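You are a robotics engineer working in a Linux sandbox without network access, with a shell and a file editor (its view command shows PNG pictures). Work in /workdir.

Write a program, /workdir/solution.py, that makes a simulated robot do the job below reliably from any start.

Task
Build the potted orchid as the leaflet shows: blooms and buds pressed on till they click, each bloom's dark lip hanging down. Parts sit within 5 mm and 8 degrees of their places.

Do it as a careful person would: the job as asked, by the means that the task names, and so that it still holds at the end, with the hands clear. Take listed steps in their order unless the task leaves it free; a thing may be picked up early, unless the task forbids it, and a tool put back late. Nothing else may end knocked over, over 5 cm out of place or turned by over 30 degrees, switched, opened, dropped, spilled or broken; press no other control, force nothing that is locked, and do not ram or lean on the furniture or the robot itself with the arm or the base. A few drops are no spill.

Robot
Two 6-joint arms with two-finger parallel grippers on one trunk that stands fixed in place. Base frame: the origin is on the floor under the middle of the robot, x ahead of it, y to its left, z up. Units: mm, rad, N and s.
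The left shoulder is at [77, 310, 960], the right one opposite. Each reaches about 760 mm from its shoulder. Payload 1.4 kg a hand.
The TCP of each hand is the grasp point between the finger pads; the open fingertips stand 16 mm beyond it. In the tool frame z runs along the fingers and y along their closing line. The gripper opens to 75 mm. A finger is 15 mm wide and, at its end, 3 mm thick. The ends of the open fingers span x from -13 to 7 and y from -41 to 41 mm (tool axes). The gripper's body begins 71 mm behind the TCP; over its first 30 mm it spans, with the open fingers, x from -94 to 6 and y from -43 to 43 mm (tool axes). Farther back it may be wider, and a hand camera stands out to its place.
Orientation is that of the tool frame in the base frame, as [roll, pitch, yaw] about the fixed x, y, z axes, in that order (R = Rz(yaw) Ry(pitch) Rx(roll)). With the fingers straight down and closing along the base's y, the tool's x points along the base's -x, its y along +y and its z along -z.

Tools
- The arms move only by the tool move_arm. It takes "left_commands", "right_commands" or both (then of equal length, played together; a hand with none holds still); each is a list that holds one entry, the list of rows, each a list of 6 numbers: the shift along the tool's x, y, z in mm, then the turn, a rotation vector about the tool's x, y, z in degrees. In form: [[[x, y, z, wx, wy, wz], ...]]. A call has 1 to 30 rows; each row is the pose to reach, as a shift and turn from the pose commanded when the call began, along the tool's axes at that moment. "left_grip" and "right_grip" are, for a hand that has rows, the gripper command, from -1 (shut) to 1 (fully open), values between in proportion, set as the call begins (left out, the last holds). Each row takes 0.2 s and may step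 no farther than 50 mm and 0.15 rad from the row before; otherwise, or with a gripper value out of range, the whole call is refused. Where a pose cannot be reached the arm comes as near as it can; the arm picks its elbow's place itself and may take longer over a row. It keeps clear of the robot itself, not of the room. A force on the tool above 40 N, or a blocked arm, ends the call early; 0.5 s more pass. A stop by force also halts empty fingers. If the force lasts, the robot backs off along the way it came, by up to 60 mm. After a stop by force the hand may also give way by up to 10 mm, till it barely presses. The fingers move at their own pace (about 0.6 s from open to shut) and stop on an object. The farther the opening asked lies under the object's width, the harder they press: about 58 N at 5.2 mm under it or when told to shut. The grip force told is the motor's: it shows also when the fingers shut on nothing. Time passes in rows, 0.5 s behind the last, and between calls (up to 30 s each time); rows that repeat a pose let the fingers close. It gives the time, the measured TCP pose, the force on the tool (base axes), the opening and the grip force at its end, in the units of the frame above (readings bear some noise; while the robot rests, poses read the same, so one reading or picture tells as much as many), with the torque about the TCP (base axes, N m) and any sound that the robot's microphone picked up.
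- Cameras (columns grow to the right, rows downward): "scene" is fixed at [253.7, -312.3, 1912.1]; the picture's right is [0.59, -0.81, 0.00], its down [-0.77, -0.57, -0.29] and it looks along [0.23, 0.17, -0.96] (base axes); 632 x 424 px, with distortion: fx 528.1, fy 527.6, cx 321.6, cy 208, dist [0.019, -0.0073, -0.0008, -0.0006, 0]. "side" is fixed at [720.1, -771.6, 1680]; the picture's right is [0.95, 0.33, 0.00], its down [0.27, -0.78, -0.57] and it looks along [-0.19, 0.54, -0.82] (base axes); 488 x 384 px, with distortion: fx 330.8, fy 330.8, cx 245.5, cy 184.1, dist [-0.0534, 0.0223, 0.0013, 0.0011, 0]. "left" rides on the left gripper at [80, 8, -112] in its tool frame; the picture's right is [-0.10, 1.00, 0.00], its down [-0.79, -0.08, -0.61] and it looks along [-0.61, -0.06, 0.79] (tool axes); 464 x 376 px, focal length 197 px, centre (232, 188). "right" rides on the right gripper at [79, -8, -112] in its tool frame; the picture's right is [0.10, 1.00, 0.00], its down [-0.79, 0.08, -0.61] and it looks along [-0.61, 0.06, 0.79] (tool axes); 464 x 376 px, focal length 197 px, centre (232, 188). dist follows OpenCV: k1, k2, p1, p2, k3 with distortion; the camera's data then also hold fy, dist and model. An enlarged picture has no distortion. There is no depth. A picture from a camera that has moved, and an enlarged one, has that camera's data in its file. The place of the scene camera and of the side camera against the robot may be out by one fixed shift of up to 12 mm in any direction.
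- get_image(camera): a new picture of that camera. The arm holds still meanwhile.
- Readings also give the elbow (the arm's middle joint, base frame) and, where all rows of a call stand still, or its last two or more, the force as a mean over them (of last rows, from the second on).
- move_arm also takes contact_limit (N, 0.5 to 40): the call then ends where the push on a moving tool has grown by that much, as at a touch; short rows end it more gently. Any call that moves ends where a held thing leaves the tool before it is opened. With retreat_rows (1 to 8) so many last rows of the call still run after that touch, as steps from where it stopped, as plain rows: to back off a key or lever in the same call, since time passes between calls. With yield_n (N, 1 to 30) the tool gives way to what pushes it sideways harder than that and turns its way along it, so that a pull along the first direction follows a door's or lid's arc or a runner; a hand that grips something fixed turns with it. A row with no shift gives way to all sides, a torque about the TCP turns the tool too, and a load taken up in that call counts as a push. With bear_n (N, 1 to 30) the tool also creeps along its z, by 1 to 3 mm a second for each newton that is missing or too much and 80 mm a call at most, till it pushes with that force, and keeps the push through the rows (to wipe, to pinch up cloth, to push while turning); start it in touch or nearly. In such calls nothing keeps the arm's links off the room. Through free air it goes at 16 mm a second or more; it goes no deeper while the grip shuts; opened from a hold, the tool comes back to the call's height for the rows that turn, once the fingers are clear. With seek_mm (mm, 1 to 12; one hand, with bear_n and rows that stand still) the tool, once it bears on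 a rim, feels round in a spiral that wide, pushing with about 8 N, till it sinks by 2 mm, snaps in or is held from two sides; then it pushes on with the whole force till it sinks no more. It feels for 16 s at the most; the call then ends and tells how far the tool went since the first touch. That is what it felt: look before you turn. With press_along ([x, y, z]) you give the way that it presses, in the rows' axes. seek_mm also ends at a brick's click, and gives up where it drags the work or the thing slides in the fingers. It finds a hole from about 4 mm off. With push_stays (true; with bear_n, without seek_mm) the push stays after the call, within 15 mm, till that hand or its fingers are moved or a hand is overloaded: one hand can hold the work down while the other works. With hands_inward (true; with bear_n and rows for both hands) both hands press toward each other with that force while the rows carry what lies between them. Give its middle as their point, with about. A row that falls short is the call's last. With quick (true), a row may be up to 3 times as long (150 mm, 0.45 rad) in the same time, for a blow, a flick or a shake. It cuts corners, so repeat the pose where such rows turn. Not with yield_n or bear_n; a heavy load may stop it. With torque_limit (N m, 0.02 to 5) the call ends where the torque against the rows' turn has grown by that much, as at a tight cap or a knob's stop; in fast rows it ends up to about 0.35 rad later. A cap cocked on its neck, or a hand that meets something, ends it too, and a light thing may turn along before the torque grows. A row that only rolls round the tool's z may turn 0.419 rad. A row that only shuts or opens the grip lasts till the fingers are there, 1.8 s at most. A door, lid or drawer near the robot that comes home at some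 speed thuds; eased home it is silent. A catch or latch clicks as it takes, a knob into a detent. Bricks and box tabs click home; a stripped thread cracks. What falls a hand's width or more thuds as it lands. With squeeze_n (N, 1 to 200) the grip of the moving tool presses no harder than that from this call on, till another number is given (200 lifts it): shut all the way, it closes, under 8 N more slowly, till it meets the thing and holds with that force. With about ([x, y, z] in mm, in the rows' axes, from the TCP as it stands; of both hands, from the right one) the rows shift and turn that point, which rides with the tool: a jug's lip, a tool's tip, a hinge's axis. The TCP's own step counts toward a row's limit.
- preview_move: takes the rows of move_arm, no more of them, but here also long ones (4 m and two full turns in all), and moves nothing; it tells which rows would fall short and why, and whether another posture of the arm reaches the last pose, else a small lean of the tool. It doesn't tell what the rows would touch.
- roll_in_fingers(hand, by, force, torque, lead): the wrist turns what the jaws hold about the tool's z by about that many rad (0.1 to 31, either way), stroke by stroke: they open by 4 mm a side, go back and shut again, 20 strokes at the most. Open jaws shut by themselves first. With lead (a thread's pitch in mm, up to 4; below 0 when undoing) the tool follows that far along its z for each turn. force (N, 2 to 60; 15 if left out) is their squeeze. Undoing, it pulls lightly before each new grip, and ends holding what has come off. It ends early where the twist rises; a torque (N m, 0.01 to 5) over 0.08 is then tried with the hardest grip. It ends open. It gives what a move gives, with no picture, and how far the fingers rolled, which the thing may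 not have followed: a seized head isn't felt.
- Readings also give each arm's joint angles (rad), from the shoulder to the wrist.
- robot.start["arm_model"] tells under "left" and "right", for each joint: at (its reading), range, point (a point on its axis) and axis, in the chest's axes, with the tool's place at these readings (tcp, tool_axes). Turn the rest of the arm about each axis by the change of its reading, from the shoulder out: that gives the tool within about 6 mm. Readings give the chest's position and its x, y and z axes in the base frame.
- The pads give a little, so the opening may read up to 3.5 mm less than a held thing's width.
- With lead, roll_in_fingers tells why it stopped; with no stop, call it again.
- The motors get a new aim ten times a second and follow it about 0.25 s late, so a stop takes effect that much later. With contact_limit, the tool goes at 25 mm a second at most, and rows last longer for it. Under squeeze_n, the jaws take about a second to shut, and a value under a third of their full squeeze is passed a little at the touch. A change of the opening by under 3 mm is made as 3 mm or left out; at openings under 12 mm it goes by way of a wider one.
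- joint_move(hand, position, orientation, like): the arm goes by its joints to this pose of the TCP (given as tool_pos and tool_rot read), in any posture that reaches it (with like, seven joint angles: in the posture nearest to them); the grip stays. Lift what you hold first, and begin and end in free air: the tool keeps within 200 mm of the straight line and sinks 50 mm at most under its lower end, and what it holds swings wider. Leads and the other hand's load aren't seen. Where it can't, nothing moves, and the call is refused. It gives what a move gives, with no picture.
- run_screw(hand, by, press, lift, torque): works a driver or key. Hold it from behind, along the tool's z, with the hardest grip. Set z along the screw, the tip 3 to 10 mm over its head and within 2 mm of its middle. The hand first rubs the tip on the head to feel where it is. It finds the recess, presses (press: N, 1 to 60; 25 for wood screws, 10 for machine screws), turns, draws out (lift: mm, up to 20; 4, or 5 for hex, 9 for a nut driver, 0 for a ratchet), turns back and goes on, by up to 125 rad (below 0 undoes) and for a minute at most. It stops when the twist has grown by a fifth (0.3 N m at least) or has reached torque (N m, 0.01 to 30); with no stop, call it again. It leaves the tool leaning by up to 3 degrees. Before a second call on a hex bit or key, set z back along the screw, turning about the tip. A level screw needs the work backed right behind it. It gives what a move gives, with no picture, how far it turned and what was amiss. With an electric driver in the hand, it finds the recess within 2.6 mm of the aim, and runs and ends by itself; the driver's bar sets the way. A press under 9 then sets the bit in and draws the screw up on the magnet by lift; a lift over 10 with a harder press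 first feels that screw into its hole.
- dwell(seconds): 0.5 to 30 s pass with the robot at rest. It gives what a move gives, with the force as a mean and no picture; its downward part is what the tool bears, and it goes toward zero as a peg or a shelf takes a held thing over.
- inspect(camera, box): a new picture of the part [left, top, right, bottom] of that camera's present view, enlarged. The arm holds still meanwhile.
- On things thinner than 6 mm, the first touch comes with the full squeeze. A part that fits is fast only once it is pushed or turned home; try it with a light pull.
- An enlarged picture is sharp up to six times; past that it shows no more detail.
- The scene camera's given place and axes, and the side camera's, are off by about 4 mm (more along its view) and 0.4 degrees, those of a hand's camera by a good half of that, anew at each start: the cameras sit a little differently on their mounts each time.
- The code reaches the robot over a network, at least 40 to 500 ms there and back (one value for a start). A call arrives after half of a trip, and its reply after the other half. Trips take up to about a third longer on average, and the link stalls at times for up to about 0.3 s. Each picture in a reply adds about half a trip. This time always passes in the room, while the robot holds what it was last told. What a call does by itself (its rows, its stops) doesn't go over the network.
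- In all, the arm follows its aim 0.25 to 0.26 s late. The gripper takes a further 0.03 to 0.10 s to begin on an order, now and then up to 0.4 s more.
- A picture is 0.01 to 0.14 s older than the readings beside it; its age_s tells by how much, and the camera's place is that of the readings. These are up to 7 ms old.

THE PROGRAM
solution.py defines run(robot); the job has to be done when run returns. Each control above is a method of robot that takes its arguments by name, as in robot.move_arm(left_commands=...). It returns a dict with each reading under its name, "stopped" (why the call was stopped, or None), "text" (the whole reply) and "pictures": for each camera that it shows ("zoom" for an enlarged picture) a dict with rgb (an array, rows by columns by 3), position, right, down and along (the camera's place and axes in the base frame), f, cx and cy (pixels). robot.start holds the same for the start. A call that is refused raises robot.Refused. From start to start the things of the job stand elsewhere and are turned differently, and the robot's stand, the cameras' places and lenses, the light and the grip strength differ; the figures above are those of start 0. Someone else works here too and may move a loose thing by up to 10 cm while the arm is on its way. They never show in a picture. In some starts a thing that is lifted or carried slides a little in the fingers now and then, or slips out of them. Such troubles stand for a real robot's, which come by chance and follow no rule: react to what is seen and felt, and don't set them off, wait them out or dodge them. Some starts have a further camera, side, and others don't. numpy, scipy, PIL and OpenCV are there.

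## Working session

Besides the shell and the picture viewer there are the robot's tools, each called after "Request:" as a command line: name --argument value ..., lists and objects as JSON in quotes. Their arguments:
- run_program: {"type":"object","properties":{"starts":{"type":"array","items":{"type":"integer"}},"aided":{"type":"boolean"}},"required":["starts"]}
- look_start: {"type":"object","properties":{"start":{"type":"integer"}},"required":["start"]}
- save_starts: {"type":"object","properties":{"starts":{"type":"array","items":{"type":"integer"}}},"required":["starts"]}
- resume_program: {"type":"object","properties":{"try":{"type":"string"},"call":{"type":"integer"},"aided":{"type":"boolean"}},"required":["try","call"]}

Start 0 reads:
t: 0.0
left_tool_pos: [271.8, 454.0, 982.7]
left_tool_rot: [3.14, -0.009, -3.133]
left_contact_force: [0.5, 0.3, -0.2]
left_torque: [0.01, 0.0, 0.03]
left_width: 74.9
left_grasp_force: 0.0
left_joint angles: [-0.539, 0.105, 0.0, 1.705, 1.337, 1.576, -0.531]
left_elbow: [101.1, 324.9, 1223.0]
right_tool_pos: [293.3, -157.3, 986.3]
right_tool_rot: [3.133, 0.0, -3.135]
right_contact_force: [0.4, 0.3, -0.5]
right_torque: [0.03, -0.02, 0.02]
right_width: 74.9
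right_grasp_force: 0.0
right_joint angles: [0.471, 0.148, 0.0, 1.639, 1.349, 1.562, 0.464]
right_elbow: [113.0, -273.1, 1221.2]
chest position: [-0.1, -0.1, 960.1]
chest axes: [[1.0, -0.0002, 0.0], [0.0002, 1.0, 0.0], [0.0, 0.0, 1.0]]
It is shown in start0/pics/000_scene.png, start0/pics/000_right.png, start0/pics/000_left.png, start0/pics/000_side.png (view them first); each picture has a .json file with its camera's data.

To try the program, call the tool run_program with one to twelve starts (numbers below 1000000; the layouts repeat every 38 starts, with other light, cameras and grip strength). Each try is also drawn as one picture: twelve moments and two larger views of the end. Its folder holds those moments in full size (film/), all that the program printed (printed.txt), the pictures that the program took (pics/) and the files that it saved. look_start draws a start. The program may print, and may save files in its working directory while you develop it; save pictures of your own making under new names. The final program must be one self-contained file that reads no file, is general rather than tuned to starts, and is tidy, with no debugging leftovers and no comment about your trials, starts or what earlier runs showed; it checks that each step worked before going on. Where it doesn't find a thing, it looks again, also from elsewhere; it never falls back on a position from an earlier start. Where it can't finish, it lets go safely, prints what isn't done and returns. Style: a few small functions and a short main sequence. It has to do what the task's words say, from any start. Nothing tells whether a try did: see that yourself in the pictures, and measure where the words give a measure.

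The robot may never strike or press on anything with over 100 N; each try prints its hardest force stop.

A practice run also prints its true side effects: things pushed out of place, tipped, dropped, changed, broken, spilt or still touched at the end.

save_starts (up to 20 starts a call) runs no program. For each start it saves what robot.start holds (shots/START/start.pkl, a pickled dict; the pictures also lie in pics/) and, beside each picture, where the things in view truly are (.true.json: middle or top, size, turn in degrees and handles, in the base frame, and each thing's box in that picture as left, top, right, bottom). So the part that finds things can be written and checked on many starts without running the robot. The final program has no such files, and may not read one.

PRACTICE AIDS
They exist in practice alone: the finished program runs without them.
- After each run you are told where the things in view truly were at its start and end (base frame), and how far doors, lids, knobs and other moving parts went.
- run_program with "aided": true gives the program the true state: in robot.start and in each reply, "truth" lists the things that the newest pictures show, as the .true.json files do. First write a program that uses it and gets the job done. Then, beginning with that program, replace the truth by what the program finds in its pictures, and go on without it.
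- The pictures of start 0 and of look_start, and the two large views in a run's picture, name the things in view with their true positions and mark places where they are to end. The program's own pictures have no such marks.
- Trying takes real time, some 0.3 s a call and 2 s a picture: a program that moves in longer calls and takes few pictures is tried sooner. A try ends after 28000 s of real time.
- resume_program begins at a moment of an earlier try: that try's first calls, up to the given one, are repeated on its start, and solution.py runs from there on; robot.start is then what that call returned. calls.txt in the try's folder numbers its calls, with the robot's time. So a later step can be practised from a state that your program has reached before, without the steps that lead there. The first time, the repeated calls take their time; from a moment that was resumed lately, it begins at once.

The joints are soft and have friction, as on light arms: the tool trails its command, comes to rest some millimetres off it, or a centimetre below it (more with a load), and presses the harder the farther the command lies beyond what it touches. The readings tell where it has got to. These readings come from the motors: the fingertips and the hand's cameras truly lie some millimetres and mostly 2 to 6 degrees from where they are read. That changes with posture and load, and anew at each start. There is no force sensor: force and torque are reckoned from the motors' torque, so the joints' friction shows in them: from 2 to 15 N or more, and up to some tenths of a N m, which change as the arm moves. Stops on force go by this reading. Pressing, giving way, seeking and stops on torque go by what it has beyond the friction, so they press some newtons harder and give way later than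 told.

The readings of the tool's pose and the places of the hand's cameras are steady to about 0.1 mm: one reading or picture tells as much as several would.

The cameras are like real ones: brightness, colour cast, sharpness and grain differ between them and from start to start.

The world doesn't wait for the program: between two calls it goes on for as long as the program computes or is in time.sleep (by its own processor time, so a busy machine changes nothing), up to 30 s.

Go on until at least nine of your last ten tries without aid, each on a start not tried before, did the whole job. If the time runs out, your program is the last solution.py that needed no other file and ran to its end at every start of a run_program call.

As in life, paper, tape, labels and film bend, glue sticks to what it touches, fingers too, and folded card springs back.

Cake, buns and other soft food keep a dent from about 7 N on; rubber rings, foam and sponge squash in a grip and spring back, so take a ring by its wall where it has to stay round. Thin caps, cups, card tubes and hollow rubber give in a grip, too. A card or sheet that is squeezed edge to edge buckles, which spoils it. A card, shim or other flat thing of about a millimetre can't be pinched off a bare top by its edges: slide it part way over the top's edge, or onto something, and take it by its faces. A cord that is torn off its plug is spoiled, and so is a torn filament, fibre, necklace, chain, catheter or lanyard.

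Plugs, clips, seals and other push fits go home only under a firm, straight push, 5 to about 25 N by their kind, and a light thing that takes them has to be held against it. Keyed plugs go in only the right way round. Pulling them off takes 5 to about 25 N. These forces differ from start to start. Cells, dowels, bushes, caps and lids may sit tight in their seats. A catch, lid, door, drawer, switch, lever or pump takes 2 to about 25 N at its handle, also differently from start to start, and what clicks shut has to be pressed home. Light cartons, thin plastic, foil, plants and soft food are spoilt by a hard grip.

```bash
cd /workdir; ls -laR . | head -60; for f in start0/pics/*.json; do echo $f; cat $f; echo; done; nproc; free -g; python3 -c "import cv2, scipy, numpy; print(cv2.__version__, scipy.__version__, numpy.__version__)"
```

```text
.:
total 16
drwxr-xr-x  4 agent agent 4096 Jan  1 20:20 .
drwxr-xr-x 22 root  root  4096 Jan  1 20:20 ..
drwxr-xr-x  2 agent agent 4096 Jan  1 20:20 pics
drwxr-xr-x  3 agent agent 4096 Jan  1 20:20 start0

./pics:
total 8
drwxr-xr-x 2 agent agent 4096 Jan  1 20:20 .
drwxr-xr-x 4 agent agent 4096 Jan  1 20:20 ..

./start0:
total 12
drwxr-xr-x 3 agent agent 4096 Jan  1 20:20 .
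drwxr-xr-x 4 agent agent 4096 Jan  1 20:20 ..
drwxr-xr-x 2 agent agent 4096 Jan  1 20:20 pics

./start0/pics:
total 1176
drwxr-xr-x 2 agent agent   4096 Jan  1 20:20 .
drwxr-xr-x 3 agent agent   4096 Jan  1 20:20 ..
-rw-r--r-- 1 agent agent    197 Jan  1  1970 000_left.json
-rw-r--r-- 1 agent agent 254887 Jan  1  1970 000_left.png
-rw-r--r-- 1 agent agent    196 Jan  1  1970 000_right.json
-rw-r--r-- 1 agent agent 223138 Jan  1  1970 000_right.png
-rw-r--r-- 1 agent agent    274 Jan  1  1970 000_scene.json
-rw-r--r-- 1 agent agent 411904 Jan  1  1970 000_scene.png
-rw-r--r-- 1 agent agent    274 Jan  1  1970 000_side.json
-rw-r--r-- 1 agent agent 278763 Jan  1  1970 000_side.png
start0/pics/000_left.json
{"position": [191.6, 460.2, 1094.6], "right": [0.0901, 0.9959, 0.0009], "down": [0.7929, -0.0723, 0.6051], "along": [0.6027, -0.0538, -0.7962], "f": 197.2, "cx": 232.0, "cy": 188.0, "age_s": 0.135}
start0/pics/000_right.json
{"position": [213.7, -166.6, 1098.6], "right": [-0.1038, 0.9945, 0.0094], "down": [0.7875, 0.0764, 0.6116], "along": [0.6076, 0.0709, -0.791], "f": 197.2, "cx": 232.0, "cy": 188.0, "age_s": 0.125}
start0/pics/000_scene.json
{"position": [253.7, -312.3, 1912.1], "right": [0.5908, -0.8068, 0.0], "down": [-0.7729, -0.566, -0.287], "along": [0.2316, 0.1696, -0.9579], "f": 528.1, "cx": 321.6, "cy": 208.0, "fy": 527.6, "dist": [0.019, -0.0073, -0.0008, -0.0006, 0], "model": "radial", "age_s": 0.139}
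start0/pics/000_side.json
{"position": [720.1, -771.6, 1680.0], "right": [0.9453, 0.3263, 0.0], "down": [0.2679, -0.7761, -0.5708], "along": [-0.1862, 0.5396, -0.8211], "f": 330.8, "cx": 245.5, "cy": 184.1, "fy": 330.8, "dist": [-0.0534, 0.0223, 0.0013, 0.0011, 0], "model": "radial", "age_s": 0.107}
2
               total        used        free      shared  buff/cache   available
Mem:               3           0           3           0           0           3
Swap:              0           0           0
4.12.0 1.16.1 2.3.5
```

View /workdir/start0/pics/000_scene.png

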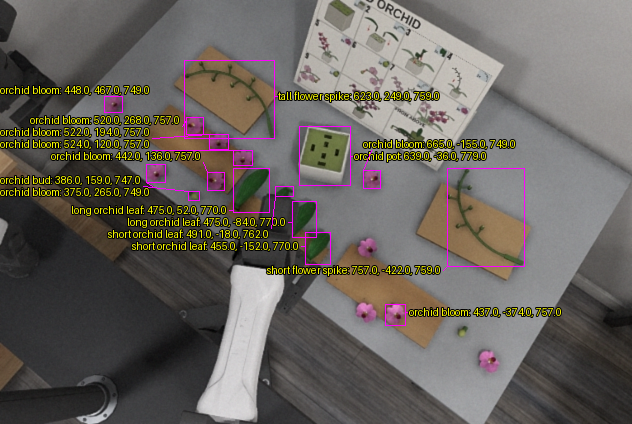

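View /workdir/start0/pics/000_right.png

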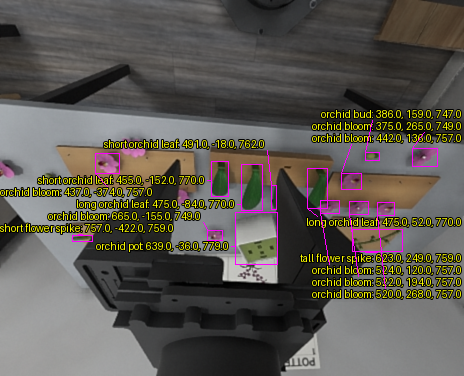

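View /workdir/start0/pics/000_left.png

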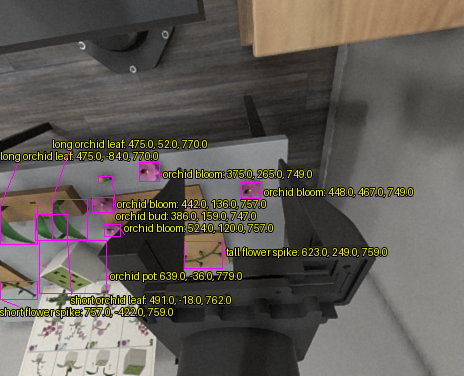

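View /workdir/start0/pics/000_side.png

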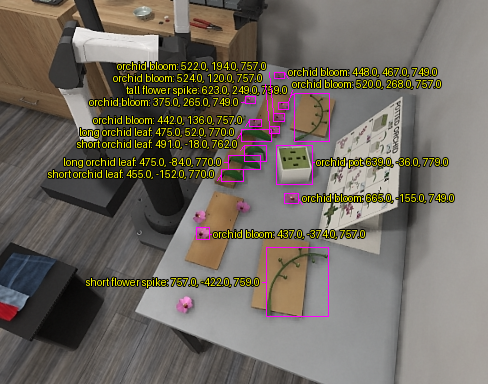

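Request:
save_starts --starts '[0,1,2,3,4,5,6,7,8,9,10,11,12,13,14,15,16,17,18,19]'

```text
shots/0: start.pkl, pics/000_scene.true.json, pics/000_right.true.json, pics/000_left.true.json, pics/000_side.true.json
shots/1: start.pkl, pics/000_scene.true.json, pics/000_right.true.json, pics/000_left.true.json, pics/000_side.true.json
shots/2: start.pkl, pics/000_scene.true.json, pics/000_right.true.json, pics/000_left.true.json, pics/000_side.true.json
shots/3: start.pkl, pics/000_scene.true.json, pics/000_right.true.json, pics/000_left.true.json, pics/000_side.true.json
shots/4: start.pkl, pics/000_scene.true.json, pics/000_right.true.json, pics/000_left.true.json, pics/000_side.true.json
shots/5: start.pkl, pics/000_scene.true.json, pics/000_right.true.json, pics/000_left.true.json, pics/000_side.true.json
shots/6: start.pkl, pics/000_scene.true.json, pics/000_right.true.json, pics/000_left.true.json, pics/000_side.true.json
shots/7: start.pkl, pics/000_scene.true.json, pics/000_right.true.json, pics/000_left.true.json, pics/000_side.true.json
shots/8: start.pkl, pics/000_scene.true.json, pics/000_right.true.json, pics/000_left.true.json, pics/000_side.true.json
shots/9: start.pkl, pics/000_scene.true.json, pics/000_right.true.json, pics/000_left.true.json, pics/000_side.true.json
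shots/10: start.pkl, pics/000_scene.true.json, pics/000_right.true.json, pics/000_left.true.json, pics/000_side.true.json
shots/11: start.pkl, pics/000_scene.true.json, pics/000_right.true.json, pics/000_left.true.json, pics/000_side.true.json
shots/12: start.pkl, pics/000_scene.true.json, pics/000_right.true.json, pics/000_left.true.json, pics/000_side.true.json
shots/13: start.pkl, pics/000_scene.true.json, pics/000_right.true.json, pics/000_left.true.json, pics/000_side.true.json
shots/14: start.pkl, pics/000_scene.true.json, pics/000_right.true.json, pics/000_left.true.json, pics/000_side.true.json
shots/15: start.pkl, pics/000_scene.true.json, pics/000_right.true.json, pics/000_left.true.json, pics/000_side.true.json
shots/16: start.pkl, pics/000_scene.true.json, pics/000_right.true.json, pics/000_left.true.json, pics/000_side.true.json
shots/17: start.pkl, pics/000_scene.true.json, pics/000_right.true.json, pics/000_left.true.json, pics/000_side.true.json
shots/18: start.pkl, pics/000_scene.true.json, pics/000_right.true.json, pics/000_left.true.json, pics/000_side.true.json
shots/19: start.pkl, pics/000_scene.true.json, pics/000_right.true.json, pics/000_left.true.json, pics/000_side.true.json
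```

```bash
cd /workdir; cat > solution.py <<'EOF'
import pickle
import numpy as np
from PIL import Image
def run(robot):
    print({k:(type(v)) for k,v in robot.start.items()})
    print(robot.start['text'])
    print(robot.start['arm_model'])
    print(robot.start.get('truth'))
    print([m for m in dir(robot) if not m.startswith('__')])
    for i,b in enumerate([(290,0,400,90),(370,20,500,120),(290,50,400,140),(360,90,490,180),(285,115,365,195),(170,40,290,140),(420,160,540,270),(140,100,260,210),(220,160,340,270),(330,230,440,340),(440,310,510,380)]):
        r=robot.inspect(camera='scene',box=list(b))
        print(r['text'])
        print({k:(v.shape if hasattr(v,'shape') else v) for k,v in r['pictures']['zoom'].items()})
    for i,b in enumerate([(320,90,410,180),(315,160,405,255),(265,135,325,195),(205,120,280,195)]):
        r=robot.inspect(camera='side',box=list(b))
EOF
```

```text
(no output)
```

Request:
run_program --starts '[0]' --aided true

```text
start 0: the program ran to its end; ended at 8 s after 15 calls; force stops 0; side effects: none; picture: runs/002_start0/film.png
truly, at the start (base frame, mm): orchid pot middle [639.0, -36.0, 779.0], turned -156.0 degrees; long orchid leaf middle [475.0, -84.0, 770.0], turned 0.0 degrees; long orchid leaf middle [475.0, 52.0, 770.0], turned 0.0 degrees; short orchid leaf middle [491.0, -18.0, 762.0], turned -173.0 degrees; short orchid leaf middle [455.0, -152.0, 770.0], turned 0.0 degrees; tall flower spike middle [623.0, 249.0, 759.0], turned -41.0 degrees; short flower spike middle [757.0, -422.0, 759.0], turned 12.0 degrees; orchid bloom middle [442.0, 136.0, 757.0], turned -145.0 degrees; orchid bloom middle [524.0, 120.0, 757.0], turned -53.0 degrees; orchid bloom middle [448.0, 467.0, 749.0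], turned 9.0 degrees; orchid bloom middle [522.0, 194.0, 757.0], turned -38.0 degrees; orchid bloom middle [375.0, 265.0, 749.0], turned -17.0 degrees; orchid bloom middle [520.0, 268.0, 757.0], turned -133.0 degrees; orchid bud middle [386.0, 159.0, 747.0], turned 132.0 degrees; orchid bloom middle [665.0, -155.0, 749.0], turned 49.0 degrees; orchid bloom middle [437.0, -374.0, 757.0], turned -2.0 degrees
truly, at the end (base frame, mm): orchid pot middle [639.0, -36.0, 779.0], turned -156.0 degrees; long orchid leaf middle [475.0, -84.0, 770.0], turned 0.0 degrees; long orchid leaf middle [475.0, 52.0, 770.0], turned 0.0 degrees; short orchid leaf middle [491.0, -18.0, 762.0], turned -173.0 degrees; short orchid leaf middle [455.0, -152.0, 770.0], turned 0.0 degrees; tall flower spike middle [623.0, 249.0, 759.0], turned -41.0 degrees; short flower spike middle [757.0, -422.0, 759.0], turned 12.0 degrees; orchid bloom middle [442.0, 136.0, 757.0], turned -145.0 degrees; orchid bloom middle [524.0, 120.0, 757.0], turned -53.0 degrees; orchid bloom middle [448.0, 467.0, 749.0], turned 9.0 degrees; orchid bloom middle [522.0, 194.0, 757.0], turned -38.0 degrees; orchid bloom middle [375.0, 265.0, 749.0], turned -17.0 degrees; orchid bloom middle [520.0, 268.0, 757.0], turned -133.0 degrees; orchid bud middle [386.0, 159.0, 747.0], turned 132.0 degrees; orchid bloom middle [665.0, -155.0, 749.0], turned 49.0 degrees; orchid bloom middle [437.0, -374.0, 757.0], turned -2.0 degrees
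rchid bud', 'centre': [386.0, 159.0, 747.0], 'size': [16.0, 16.0, 27.0], 'yaw': 132.0, 'tilt': 80, 'foot_top_z': [736.0, 758.0]}, {'name': 'orchid bloom', 'centre': [665.0, -155.0, 749.0], 'size': [44.0, 42.0, 19.0], 'yaw': 49.0, 'tilt': 0, 'foot_top_z': [740.0, 759.0]}, {'name': 'orchid bloom', 'centre': [437.0, -374.0, 757.0], 'size': [44.0, 42.0, 19.0], 'yaw': -2.0, 'tilt': 0, 'foot_top_z': [748.0, 767.0]}]
['Refused', '_answer', '_n', 'start']
4.71 times; it has an f, cx and cy of its own
{'position': (3,), 'right': (3,), 'down': (3,), 'along': (3,), 'f': 2485.7, 'cx': 205.8, 'cy': 976.3, 'age_s': 0.14, 'rgb': (421, 632, 3)}
4.22 times; it has an f, cx and cy of its own
{'position': (3,), 'right': (3,), 'down': (3,), 'along': (3,), 'f': 2229.3, 'cx': -161.9, 'cy': 791.8, 'age_s': 0.131, 'rgb': (421, 632, 3)}
4.69 times; it has an f, cx and cy of its own
{'position': (3,), 'right': (3,), 'down': (3,), 'along': (3,), 'f': 2478.8, 'cx': 206.1, 'cy': 740.5, 'age_s': 0.132, 'rgb': (421, 632, 3)}
4.68 times; it has an f, cx and cy of its own
{'position': (3,), 'right': (3,), 'down': (3,), 'along': (3,), 'f': 2472.1, 'cx': -167.5, 'cy': 551.9, 'age_s': 0.113, 'rgb': (421, 632, 3)}
5.27 times; it has an f, cx and cy of its own
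{'position': (3,), 'right': (3,), 'down': (3,), 'along': (3,), 'f': 2782.6, 'cx': 297.9, 'cy': 489.8, 'age_s': 0.141, 'rgb': (421, 632, 3)}
4.22 times; it has an f, cx and cy of its own
{'position': (3,), 'right': (3,), 'down': (3,), 'along': (3,), 'f': 2229.3, 'cx': 701.4, 'cy': 707.7, 'age_s': 0.125, 'rgb': (421, 632, 3)}
3.83 times; it has an f, cx and cy of its own
{'position': (3,), 'right': (3,), 'down': (3,), 'along': (3,), 'f': 2022.4, 'cx': -289.6, 'cy': 183.8, 'age_s': 0.133, 'rgb': (421, 632, 3)}
3.83 times; it has an f, cx and cy of its own
{'position': (3,), 'right': (3,), 'down': (3,), 'along': (3,), 'f': 2022.4, 'cx': 780.4, 'cy': 413.3, 'age_s': 0.14, 'rgb': (421, 632, 3)}
3.83 times; it has an f, cx and cy of its own
{'position': (3,), 'right': (3,), 'down': (3,), 'along': (3,), 'f': 2020.9, 'cx': 475.0, 'cy': 183.6, 'age_s': 0.138, 'rgb': (421, 632, 3)}
3.83 times; it has an f, cx and cy of its own
{'position': (3,), 'right': (3,), 'down': (3,), 'along': (3,), 'f': 2020.9, 'cx': 73.4, 'cy': -84.2, 'age_s': 0.112, 'rgb': (421, 632, 3)}
6.03 times; it has an f, cx and cy of its own
{'position': (3,), 'right': (3,), 'down': (3,), 'along': (3,), 'f': 3182.5, 'cx': -606.9, 'cy': -614.5, 'age_s': 0.127, 'rgb': (421, 632, 3)}
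```

```bash
cd /workdir; ls -R runs | head -80; cat runs/002_start0/printed.txt | head -40 | cut -c1-3000; cat runs/002_start0/calls.txt; cat shots/0/pics/000_scene.true.json
```

```text
runs:
002_start0

runs/002_start0:
calls.txt
film
film.png
pics
printed.txt
solution.py

runs/002_start0/film:
00_0s.png
01_0s.png
02_0s.png
03_5s.png
04_5s.png
05_5s.png
06_5s.png
07_5s.png
08_5s.png
09_8s.png
10_8s.png
11_8s.png

runs/002_start0/pics:
000_left.json
000_left.png
000_right.json
000_right.png
000_scene.json
000_scene.png
000_side.json
000_side.png
001_zoom.json
001_zoom.png
002_zoom.json
002_zoom.png
003_zoom.json
003_zoom.png
004_zoom.json
004_zoom.png
005_zoom.json
005_zoom.png
006_zoom.json
006_zoom.png
007_zoom.json
007_zoom.png
008_zoom.json
008_zoom.png
009_zoom.json
009_zoom.png
010_zoom.json
010_zoom.png
011_zoom.json
011_zoom.png
013_zoom.json
013_zoom.png
014_zoom.json
014_zoom.png
015_zoom.json
015_zoom.png
016_zoom.json
016_zoom.png
{'stopped': <class 'NoneType'>, 'text': <class 'str'>, 't': <class 'float'>, 'left_tool_pos': <class 'list'>, 'left_tool_rot': <class 'list'>, 'left_contact_force': <class 'list'>, 'left_torque': <class 'list'>, 'left_width': <class 'float'>, 'left_grasp_force': <class 'float'>, 'left_joint angles': <class 'list'>, 'left_elbow': <class 'list'>, 'right_tool_pos': <class 'list'>, 'right_tool_rot': <class 'list'>, 'right_contact_force': <class 'list'>, 'right_torque': <class 'list'>, 'right_width': <class 'float'>, 'right_grasp_force': <class 'float'>, 'right_joint angles': <class 'list'>, 'right_elbow': <class 'list'>, 'chest position': <class 'list'>, 'chest axes': <class 'list'>, 'truth': <class 'list'>, 'pictures': <class 'dict'>, 'arm_model': <class 'dict'>}
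t: 0.0
left_tool_pos: [271.8, 454.0, 982.7]
left_tool_rot: [3.14, -0.009, -3.133]
left_contact_force: [0.5, 0.3, -0.2]
left_torque: [0.01, 0.0, 0.03]
left_width: 74.9
left_grasp_force: 0.0
left_joint angles: [-0.539, 0.105, 0.0, 1.705, 1.337, 1.576, -0.531]
left_elbow: [101.1, 324.9, 1223.0]
right_tool_pos: [293.3, -157.3, 986.3]
right_tool_rot: [3.133, 0.0, -3.135]
right_contact_force: [0.4, 0.3, -0.5]
right_torque: [0.03, -0.02, 0.02]
right_width: 74.9
right_grasp_force: 0.0
right_joint angles: [0.471, 0.148, 0.0, 1.639, 1.349, 1.562, 0.464]
right_elbow: [113.0, -273.1, 1221.2]
chest position: [-0.1, -0.1, 960.1]
chest axes: [[1.0, -0.0002, 0.0], [0.0002, 1.0, 0.0], [0.0, 0.0, 1.0]]
{'left': {'at': [-0.54018, 0.10542, 0.0, 1.70519, 1.33727, 1.57586, -0.53128], 'range': [[-2.58309, 3.01942], [-1.53589, 2.05949], [0.0, 0.0], [0.03491, 3.05433], [-1.53589, 1.53589], [0.03491, 3.10669], [-2.05949, 2.05949]], 'point': [[60.0, 300.0, -40.9], [77.2, 310.3, 0.0], [77.2, 310.3, 0.0], [101.0, 324.6, 262.5], [317.3, 454.3, 262.6], [350.8, 474.4, 188.4], [316.6, 454.1, 153.3]], 'axis': [[0.0, 0.0, -1.0], [-0.5143, 0.8576, 0.0], [0.0, 0.0, 0.0], [-0.5143, 0.8576, 0.0], [-0.5143, 0.8576, 0.0], [0.8576, 0.5143, -0.0063], [0.008, -0.001, 1.0]], 'slides': [False, False, False, False, False, False, False], 'tcp': [271.6, 453.8, 22.7], 'tool_axes': [[-0.9999, -0.0088, 0.008], [-0.0088, 1.0, 0.0011], [-0.008, 0.001, -1.0]]}, 'right': {'at': [0.47176, 0.14905, 0.0, 1.63956, 1.34984, 1.56259, 0.46408], 'range': [[-2.58309, 3.01942], [-1.53589, 2.05949], [0.0, 0.0], [0.03491, 3.05433], [-1.53589, 1.53589], [0.03491, 3.10669], [-2.05949, 2.05949]], 'point': [[60.0, -300.0, -40.9], [77.8, -290.9, 0.0], [77.8, -290.9, 0.0], [112.7, -273.1, 261.1], [337.3, -158.4, 266.7], [372.8, -140.4, 192.8],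 [337.5, -158.1, 157.4]], 'axis': [[0.0, 0.0, 1.0], [-0.4545, 0.8907, 0.0], [0.0, 0.0, 0.0], [-0.4545, 0.8907, 0.0], [-0.4545, 0.8907, 0.0], [-0.8907, -0.4545, -0.0031], [-0.0009, 0.0087, -1.0]], 'slides': [False, False, False, False, False, False, False], 'tcp': [293.4, -157.3, 26.4], 'tool_axes': [[-1.0, -0.0078, 0.0008], [-0.0078, 0.9999, 0.0087], [-0.0009, 0.0087, -1.0]]}}
[{'name': 'orchid pot', 'centre': [639.0, -36.0, 779.0], 'size': [101.0, 101.0, 79.0], 'yaw': -156.0, 'tilt': 0, 'foot_top_z': [740.0, 819.0]}, {'name': 'long orchid leaf', 'centre': [475.0, -84.0, 770.0], 'size': [118.0, 40.0, 57.0], 'yaw': 0.0, 'tilt': 3, 'foot_top_z': [739.0, 801.0]}, {'name': 'long orchid leaf', 'centre': [475.0, 52.0, 770.0], 'size': [118.0, 40.0, 57.0], 'yaw': 0.0, 'tilt': 3, 'foot_top_z': [739.0, 801.0]}, {'name': 'short orchid leaf', 'centre': [491.0, -18.0, 762.0], 'size': [78.0, 34.0, 56.0], 'yaw': -173.0, 'tilt': 10, 'foot_top_z': [727.0, 796.0]}, {'name': 'short orchid leaf', 'centre': [455.0, -152.0, 770.0], 'size': [78.0, 34.0, 56.0], 'yaw': 0.0, 'tilt': 3, 'foot_top_z': [740.0, 800.0]}, {'name': 'tall flower spike', 'centre': [623.0, 249.0, 759.0], 'size': [186.0, 241.0, 17.0], 'yaw': -41.0, 'tilt': 0, 'foot_top_z': [751.0, 768.0]}, {'name': 'short flower spike', 'centre': [757.0, -422.0, 759.0], 'size': [168.0, 210.0, 17.0], 'yaw': 12.0, 'tilt': 0, 'foot_top_z': [751.0, 768.0]}, {'name': 'orchid bloom', 'centre': [442.0, 136.0, 757.0], 'size': [44.0, 42.0, 19.0], 'yaw': -145.0, 'tilt': 0, 'foot_top_z': [748.0, 767.0]}, {'name': 'orchid bloom', 'centre': [524.0, 120.0, 757.0], 'size': [44.0, 42.0, 19.0], 'yaw': -53.0, 'tilt': 0, 'foot_top_z': [748.0, 767.0]}, {'name': 'orchid bloom', 'centre': [448.0, 467.0, 749.0], 'size': [44.0, 42.0, 19.0], 'yaw': 9.0, 'tilt': 0,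 'foot_top_z': [740.0, 759.0]}, {'name': 'orchid bloom', 'centre': [522.0, 194.0, 757.0], 'size': [44.0, 42.0, 19.0], 'yaw': -38.0, 'tilt': 0, 'foot_top_z': [748.0, 767.0]}, {'name': 'orchid bloom', 'centre': [375.0, 265.0, 749.0], 'size': [44.0, 42.0, 19.0], 'yaw': -17.0, 'tilt': 0, 'foot_top_z': [740.0, 759.0]}, {'name': 'orchid bloom', 'centre': [520.0, 268.0, 757.0], 'size': [44.0, 42.0, 19.0], 'yaw': -133.0, 'tilt': 0, 'foot_top_z': [748.0, 767.0]}, {'name': 'orchid bud', 'centre': [386.0, 159.0, 747.0], 'size': [16.0, 16.0, 27.0], 'yaw': 132.0, 'tilt': 80, 'foot_top_z': [736.0, 758.0]}, {'name': 'orchid bloom', 'centre': [665.0, -155.0, 749.0], 'size': [44.0, 42.0, 19.0], 'yaw': 49.0, 'tilt': 0, 'foot_top_z': [740.0, 759.0]}, {'name': 'orchid bloom', 'centre': [437.0, -374.0, 757.0], 'size': [44.0, 42.0, 19.0], 'yaw': -2.0, 'tilt': 0, 'foot_top_z': [748.0, 767.0]}]
['Refused', '_answer', '_n', 'start']
4.71 times; it has an f, cx and cy of its own
{'position': (3,), 'right': (3,), 'down': (3,), 'along': (3,), 'f': 2485.7, 'cx': 205.8, 'cy': 976.3, 'age_s': 0.14, 'rgb': (421, 632, 3)}
4.22 times; it has an f, cx and cy of its own
{'position': (3,), 'right': (3,), 'down': (3,), 'along': (3,), 'f': 2229.3, 'cx': -161.9, 'cy': 791.8, 'age_s': 0.131, 'rgb': (421, 632, 3)}
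4.69 times; it has an f, cx and cy of its own
{'position': (3,), 'right': (3,), 'down': (3,), 'along': (3,), 'f': 2478.8, 'cx': 206.1, 'cy': 740.5, 'age_s': 0.132, 'rgb': (421, 632, 3)}
4.68 times; it has an f, cx and cy of its own
{'position': (3,), 'right': (3,), 'down': (3,), 'along': (3,), 'f': 2472.1, 'cx': -167.5, 'cy': 551.9, 'age_s': 0.113, 'rgb': (421, 632, 3)}
5.27 times; it has an f, cx and cy of its own
{'position': (3,), 'right': (3,), 'down': (3,), 'along': (3,), 'f': 2782.6, 'cx': 297.9, 'cy': 489.8, 'age_s': 0.141, 'rgb': (421, 632, 3)}
4.22 times; it has an f, cx and cy of its own
{'position': (3,), 'right': (3,), 'down': (3,), 'along': (3,), 'f': 2229.3, 'cx': 701.4, 'cy': 707.7, 'age_s': 0.125, 'rgb': (421, 632, 3)}
3.83 times; it has an f, cx and cy of its own
{'position': (3,), 'right': (3,), 'down': (3,), 'along': (3,), 'f': 2022.4, 'cx': -289.6, 'cy': 183.8, 'age_s': 0.133, 'rgb': (421, 632, 3)}
3.83 times; it has an f, cx and cy of its own
{'position': (3,), 'right': (3,), 'down': (3,), 'along': (3,), 'f': 2022.4, 'cx': 780.4, 'cy': 413.3, 'age_s': 0.14, 'rgb': (421, 632, 3)}
3.83 times; it has an f, cx and cy of its own
1 0.2 s inspect
2 0.7 s inspect
3 1.2 s inspect
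4 1.7 s inspect
5 2.2 s inspect
6 2.7 s inspect
7 3.2 s inspect
8 3.7 s inspect
9 4.1 s inspect
10 4.6 s inspect
11 5.2 s inspect
12 5.7 s inspect
13 6.3 s inspect
14 6.8 s inspect
15 7.2 s inspect
{"time_s": 0.0, "things": [{"name": "orchid pot", "centre": [639.0, -36.0, 779.0], "size": [101.0, 101.0, 79.0], "yaw": -156.0, "tilt": 0, "foot_top_z": [740.0, 819.0], "box": [299, 126, 350, 185]}, {"name": "long orchid leaf", "centre": [475.0, -84.0, 770.0], "size": [118.0, 40.0, 57.0], "yaw": 0.0, "tilt": 3, "foot_top_z": [739.0, 801.0], "box": [292, 201, 316, 237]}, {"name": "long orchid leaf", "centre": [475.0, 52.0, 770.0], "size": [118.0, 40.0, 57.0], "yaw": 0.0, "tilt": 3, "foot_top_z": [739.0, 801.0], "box": [233, 168, 269, 212]}, {"name": "short orchid leaf", "centre": [491.0, -18.0, 762.0], "size": [78.0, 34.0, 56.0], "yaw": -173.0, "tilt": 10, "foot_top_z": [727.0, 796.0], "box": [275, 186, 293, 196]}, {"name": "short orchid leaf", "centre": [455.0, -152.0, 770.0], "size": [78.0, 34.0, 56.0], "yaw": 0.0, "tilt": 3, "foot_top_z": [740.0, 800.0], "box": [305, 232, 330, 264]}, {"name": "tall flower spike", "centre": [623.0, 249.0, 759.0], "size": [186.0, 241.0, 17.0], "yaw": -41.0, "tilt": 0, "foot_top_z": [751.0, 768.0], "box": [184, 60, 274, 138]}, {"name": "short flower spike", "centre": [757.0, -422.0, 759.0], "size": [168.0, 210.0, 17.0], "yaw": 12.0, "tilt": 0, "foot_top_z": [751.0, 768.0], "box": [447, 168, 524, 266]}, {"name": "orchid bloom", "centre": [442.0, 136.0, 757.0], "size": [44.0, 42.0, 19.0], "yaw": -145.0, "tilt": 0, "foot_top_z": [748.0, 767.0], "box": [207, 172, 224, 190]}, {"name": "orchid bloom", "centre": [524.0, 120.0, 757.0], "size": [44.0, 42.0, 19.0], "yaw": -53.0, "tilt": 0, "foot_top_z": [748.0, 767.0], "box": [233, 150, 252, 165]}, {"name":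 "orchid bloom", "centre": [448.0, 467.0, 749.0], "size": [44.0, 42.0, 19.0], "yaw": 9.0, "tilt": 0, "foot_top_z": [740.0, 759.0], "box": [104, 96, 122, 112]}, {"name": "orchid bloom", "centre": [522.0, 194.0, 757.0], "size": [44.0, 42.0, 19.0], "yaw": -38.0, "tilt": 0, "foot_top_z": [748.0, 767.0], "box": [209, 134, 228, 149]}, {"name": "orchid bloom", "centre": [375.0, 265.0, 749.0], "size": [44.0, 42.0, 19.0], "yaw": -17.0, "tilt": 0, "foot_top_z": [740.0, 759.0], "box": [146, 164, 165, 182]}, {"name": "orchid bloom", "centre": [520.0, 268.0, 757.0], "size": [44.0, 42.0, 19.0], "yaw": -133.0, "tilt": 0, "foot_top_z": [748.0, 767.0], "box": [186, 117, 203, 134]}, {"name": "orchid bud", "centre": [386.0, 159.0, 747.0], "size": [16.0, 16.0, 27.0], "yaw": 132.0, "tilt": 80, "foot_top_z": [736.0, 758.0], "box": [188, 191, 199, 200]}, {"name": "orchid bloom", "centre": [665.0, -155.0, 749.0], "size": [44.0, 42.0, 19.0], "yaw": 49.0, "tilt": 0, "foot_top_z": [740.0, 759.0], "box": [363, 170, 380, 188]}, {"name": "orchid bloom", "centre": [437.0, -374.0, 757.0], "size": [44.0, 42.0, 19.0], "yaw": -2.0, "tilt": 0, "foot_top_z": [748.0, 767.0], "box": [385, 304, 405, 325]}]}
```

View /workdir/runs/002_start0/film.png

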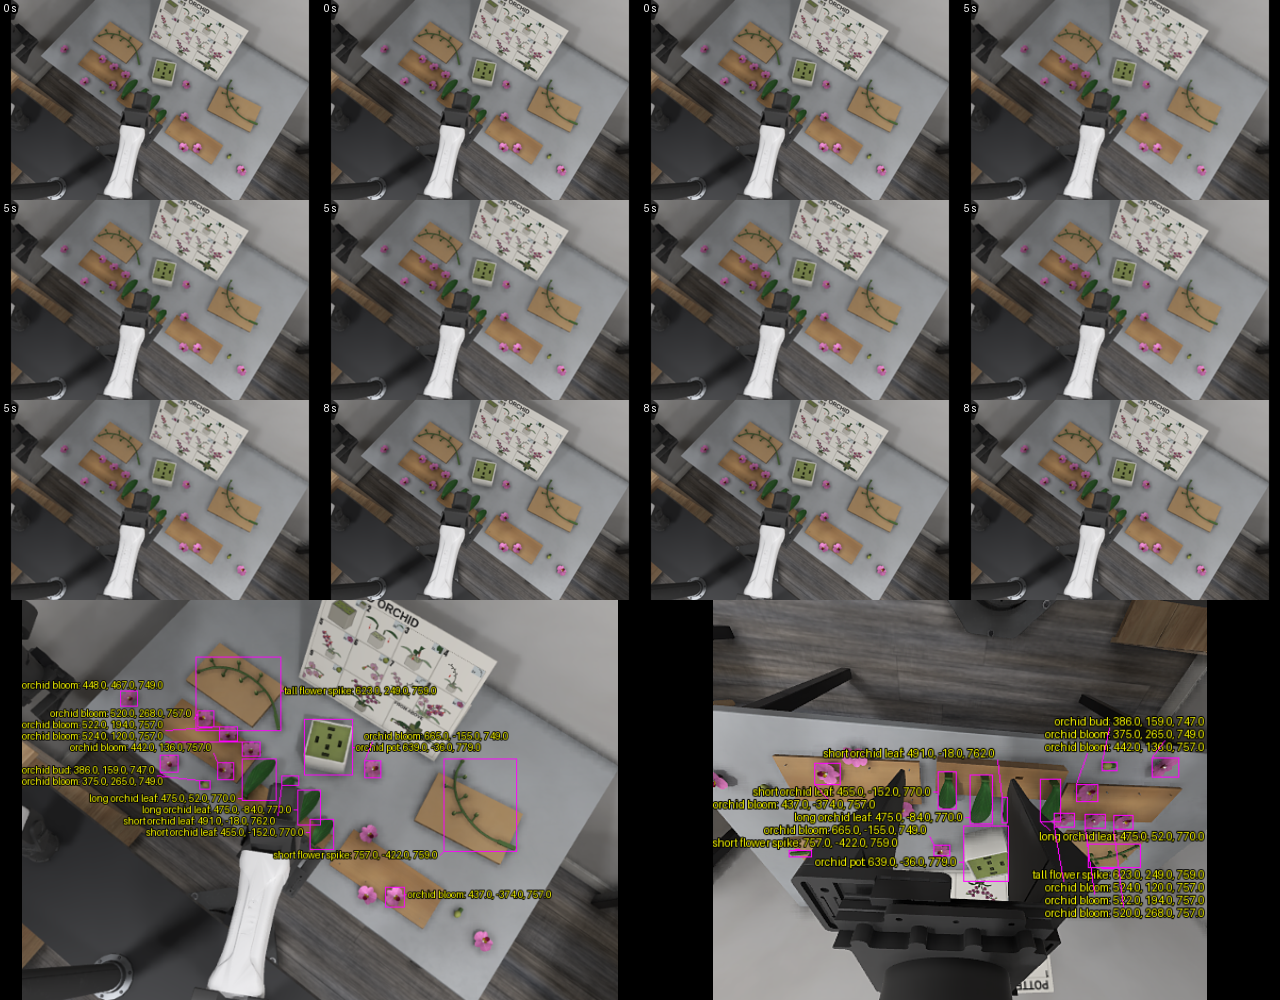

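```bash
cd /workdir; mkdir -p dev; cat > dev/mont.py <<'EOF'
import sys
from PIL import Image, ImageDraw
def mont(files,out,cols=2,scale=1.0,label=True):
    ims=[Image.open(f).convert('RGB') for f in files]
    ims=[i.resize((int(i.width*scale),int(i.height*scale)),Image.LANCZOS) for i in ims]
    w=max(i.width for i in ims);h=max(i.height for i in ims)
    rows=(len(ims)+cols-1)//cols
    M=Image.new('RGB',(w*cols,h*rows))
    for k,i in enumerate(ims):
        if label: ImageDraw.Draw(i).text((2,2),files[k].split('/')[-1][:-4],fill=(255,255,0))
        M.paste(i,((k%cols)*w,(k//cols)*h))
    M.save(out)
if __name__=='__main__':
    mont(sys.argv[4:],sys.argv[1],int(sys.argv[2]),float(sys.argv[3]))
EOF
P=runs/002_start0/pics; python3 dev/mont.py pics/a.png 2 1 $P/001_zoom.png $P/002_zoom.png $P/003_zoom.png $P/004_zoom.png; python3 dev/mont.py pics/b.png 2 1 $P/005_zoom.png $P/006_zoom.png $P/007_zoom.png $P/008_zoom.png $P/009_zoom.png $P/010_zoom.png;  python3 dev/mont.py pics/c.png 2 1 $P/011_zoom.png $P/013_zoom.png $P/014_zoom.png $P/015_zoom.png $P/016_zoom.png
```

```text
(no output)
```

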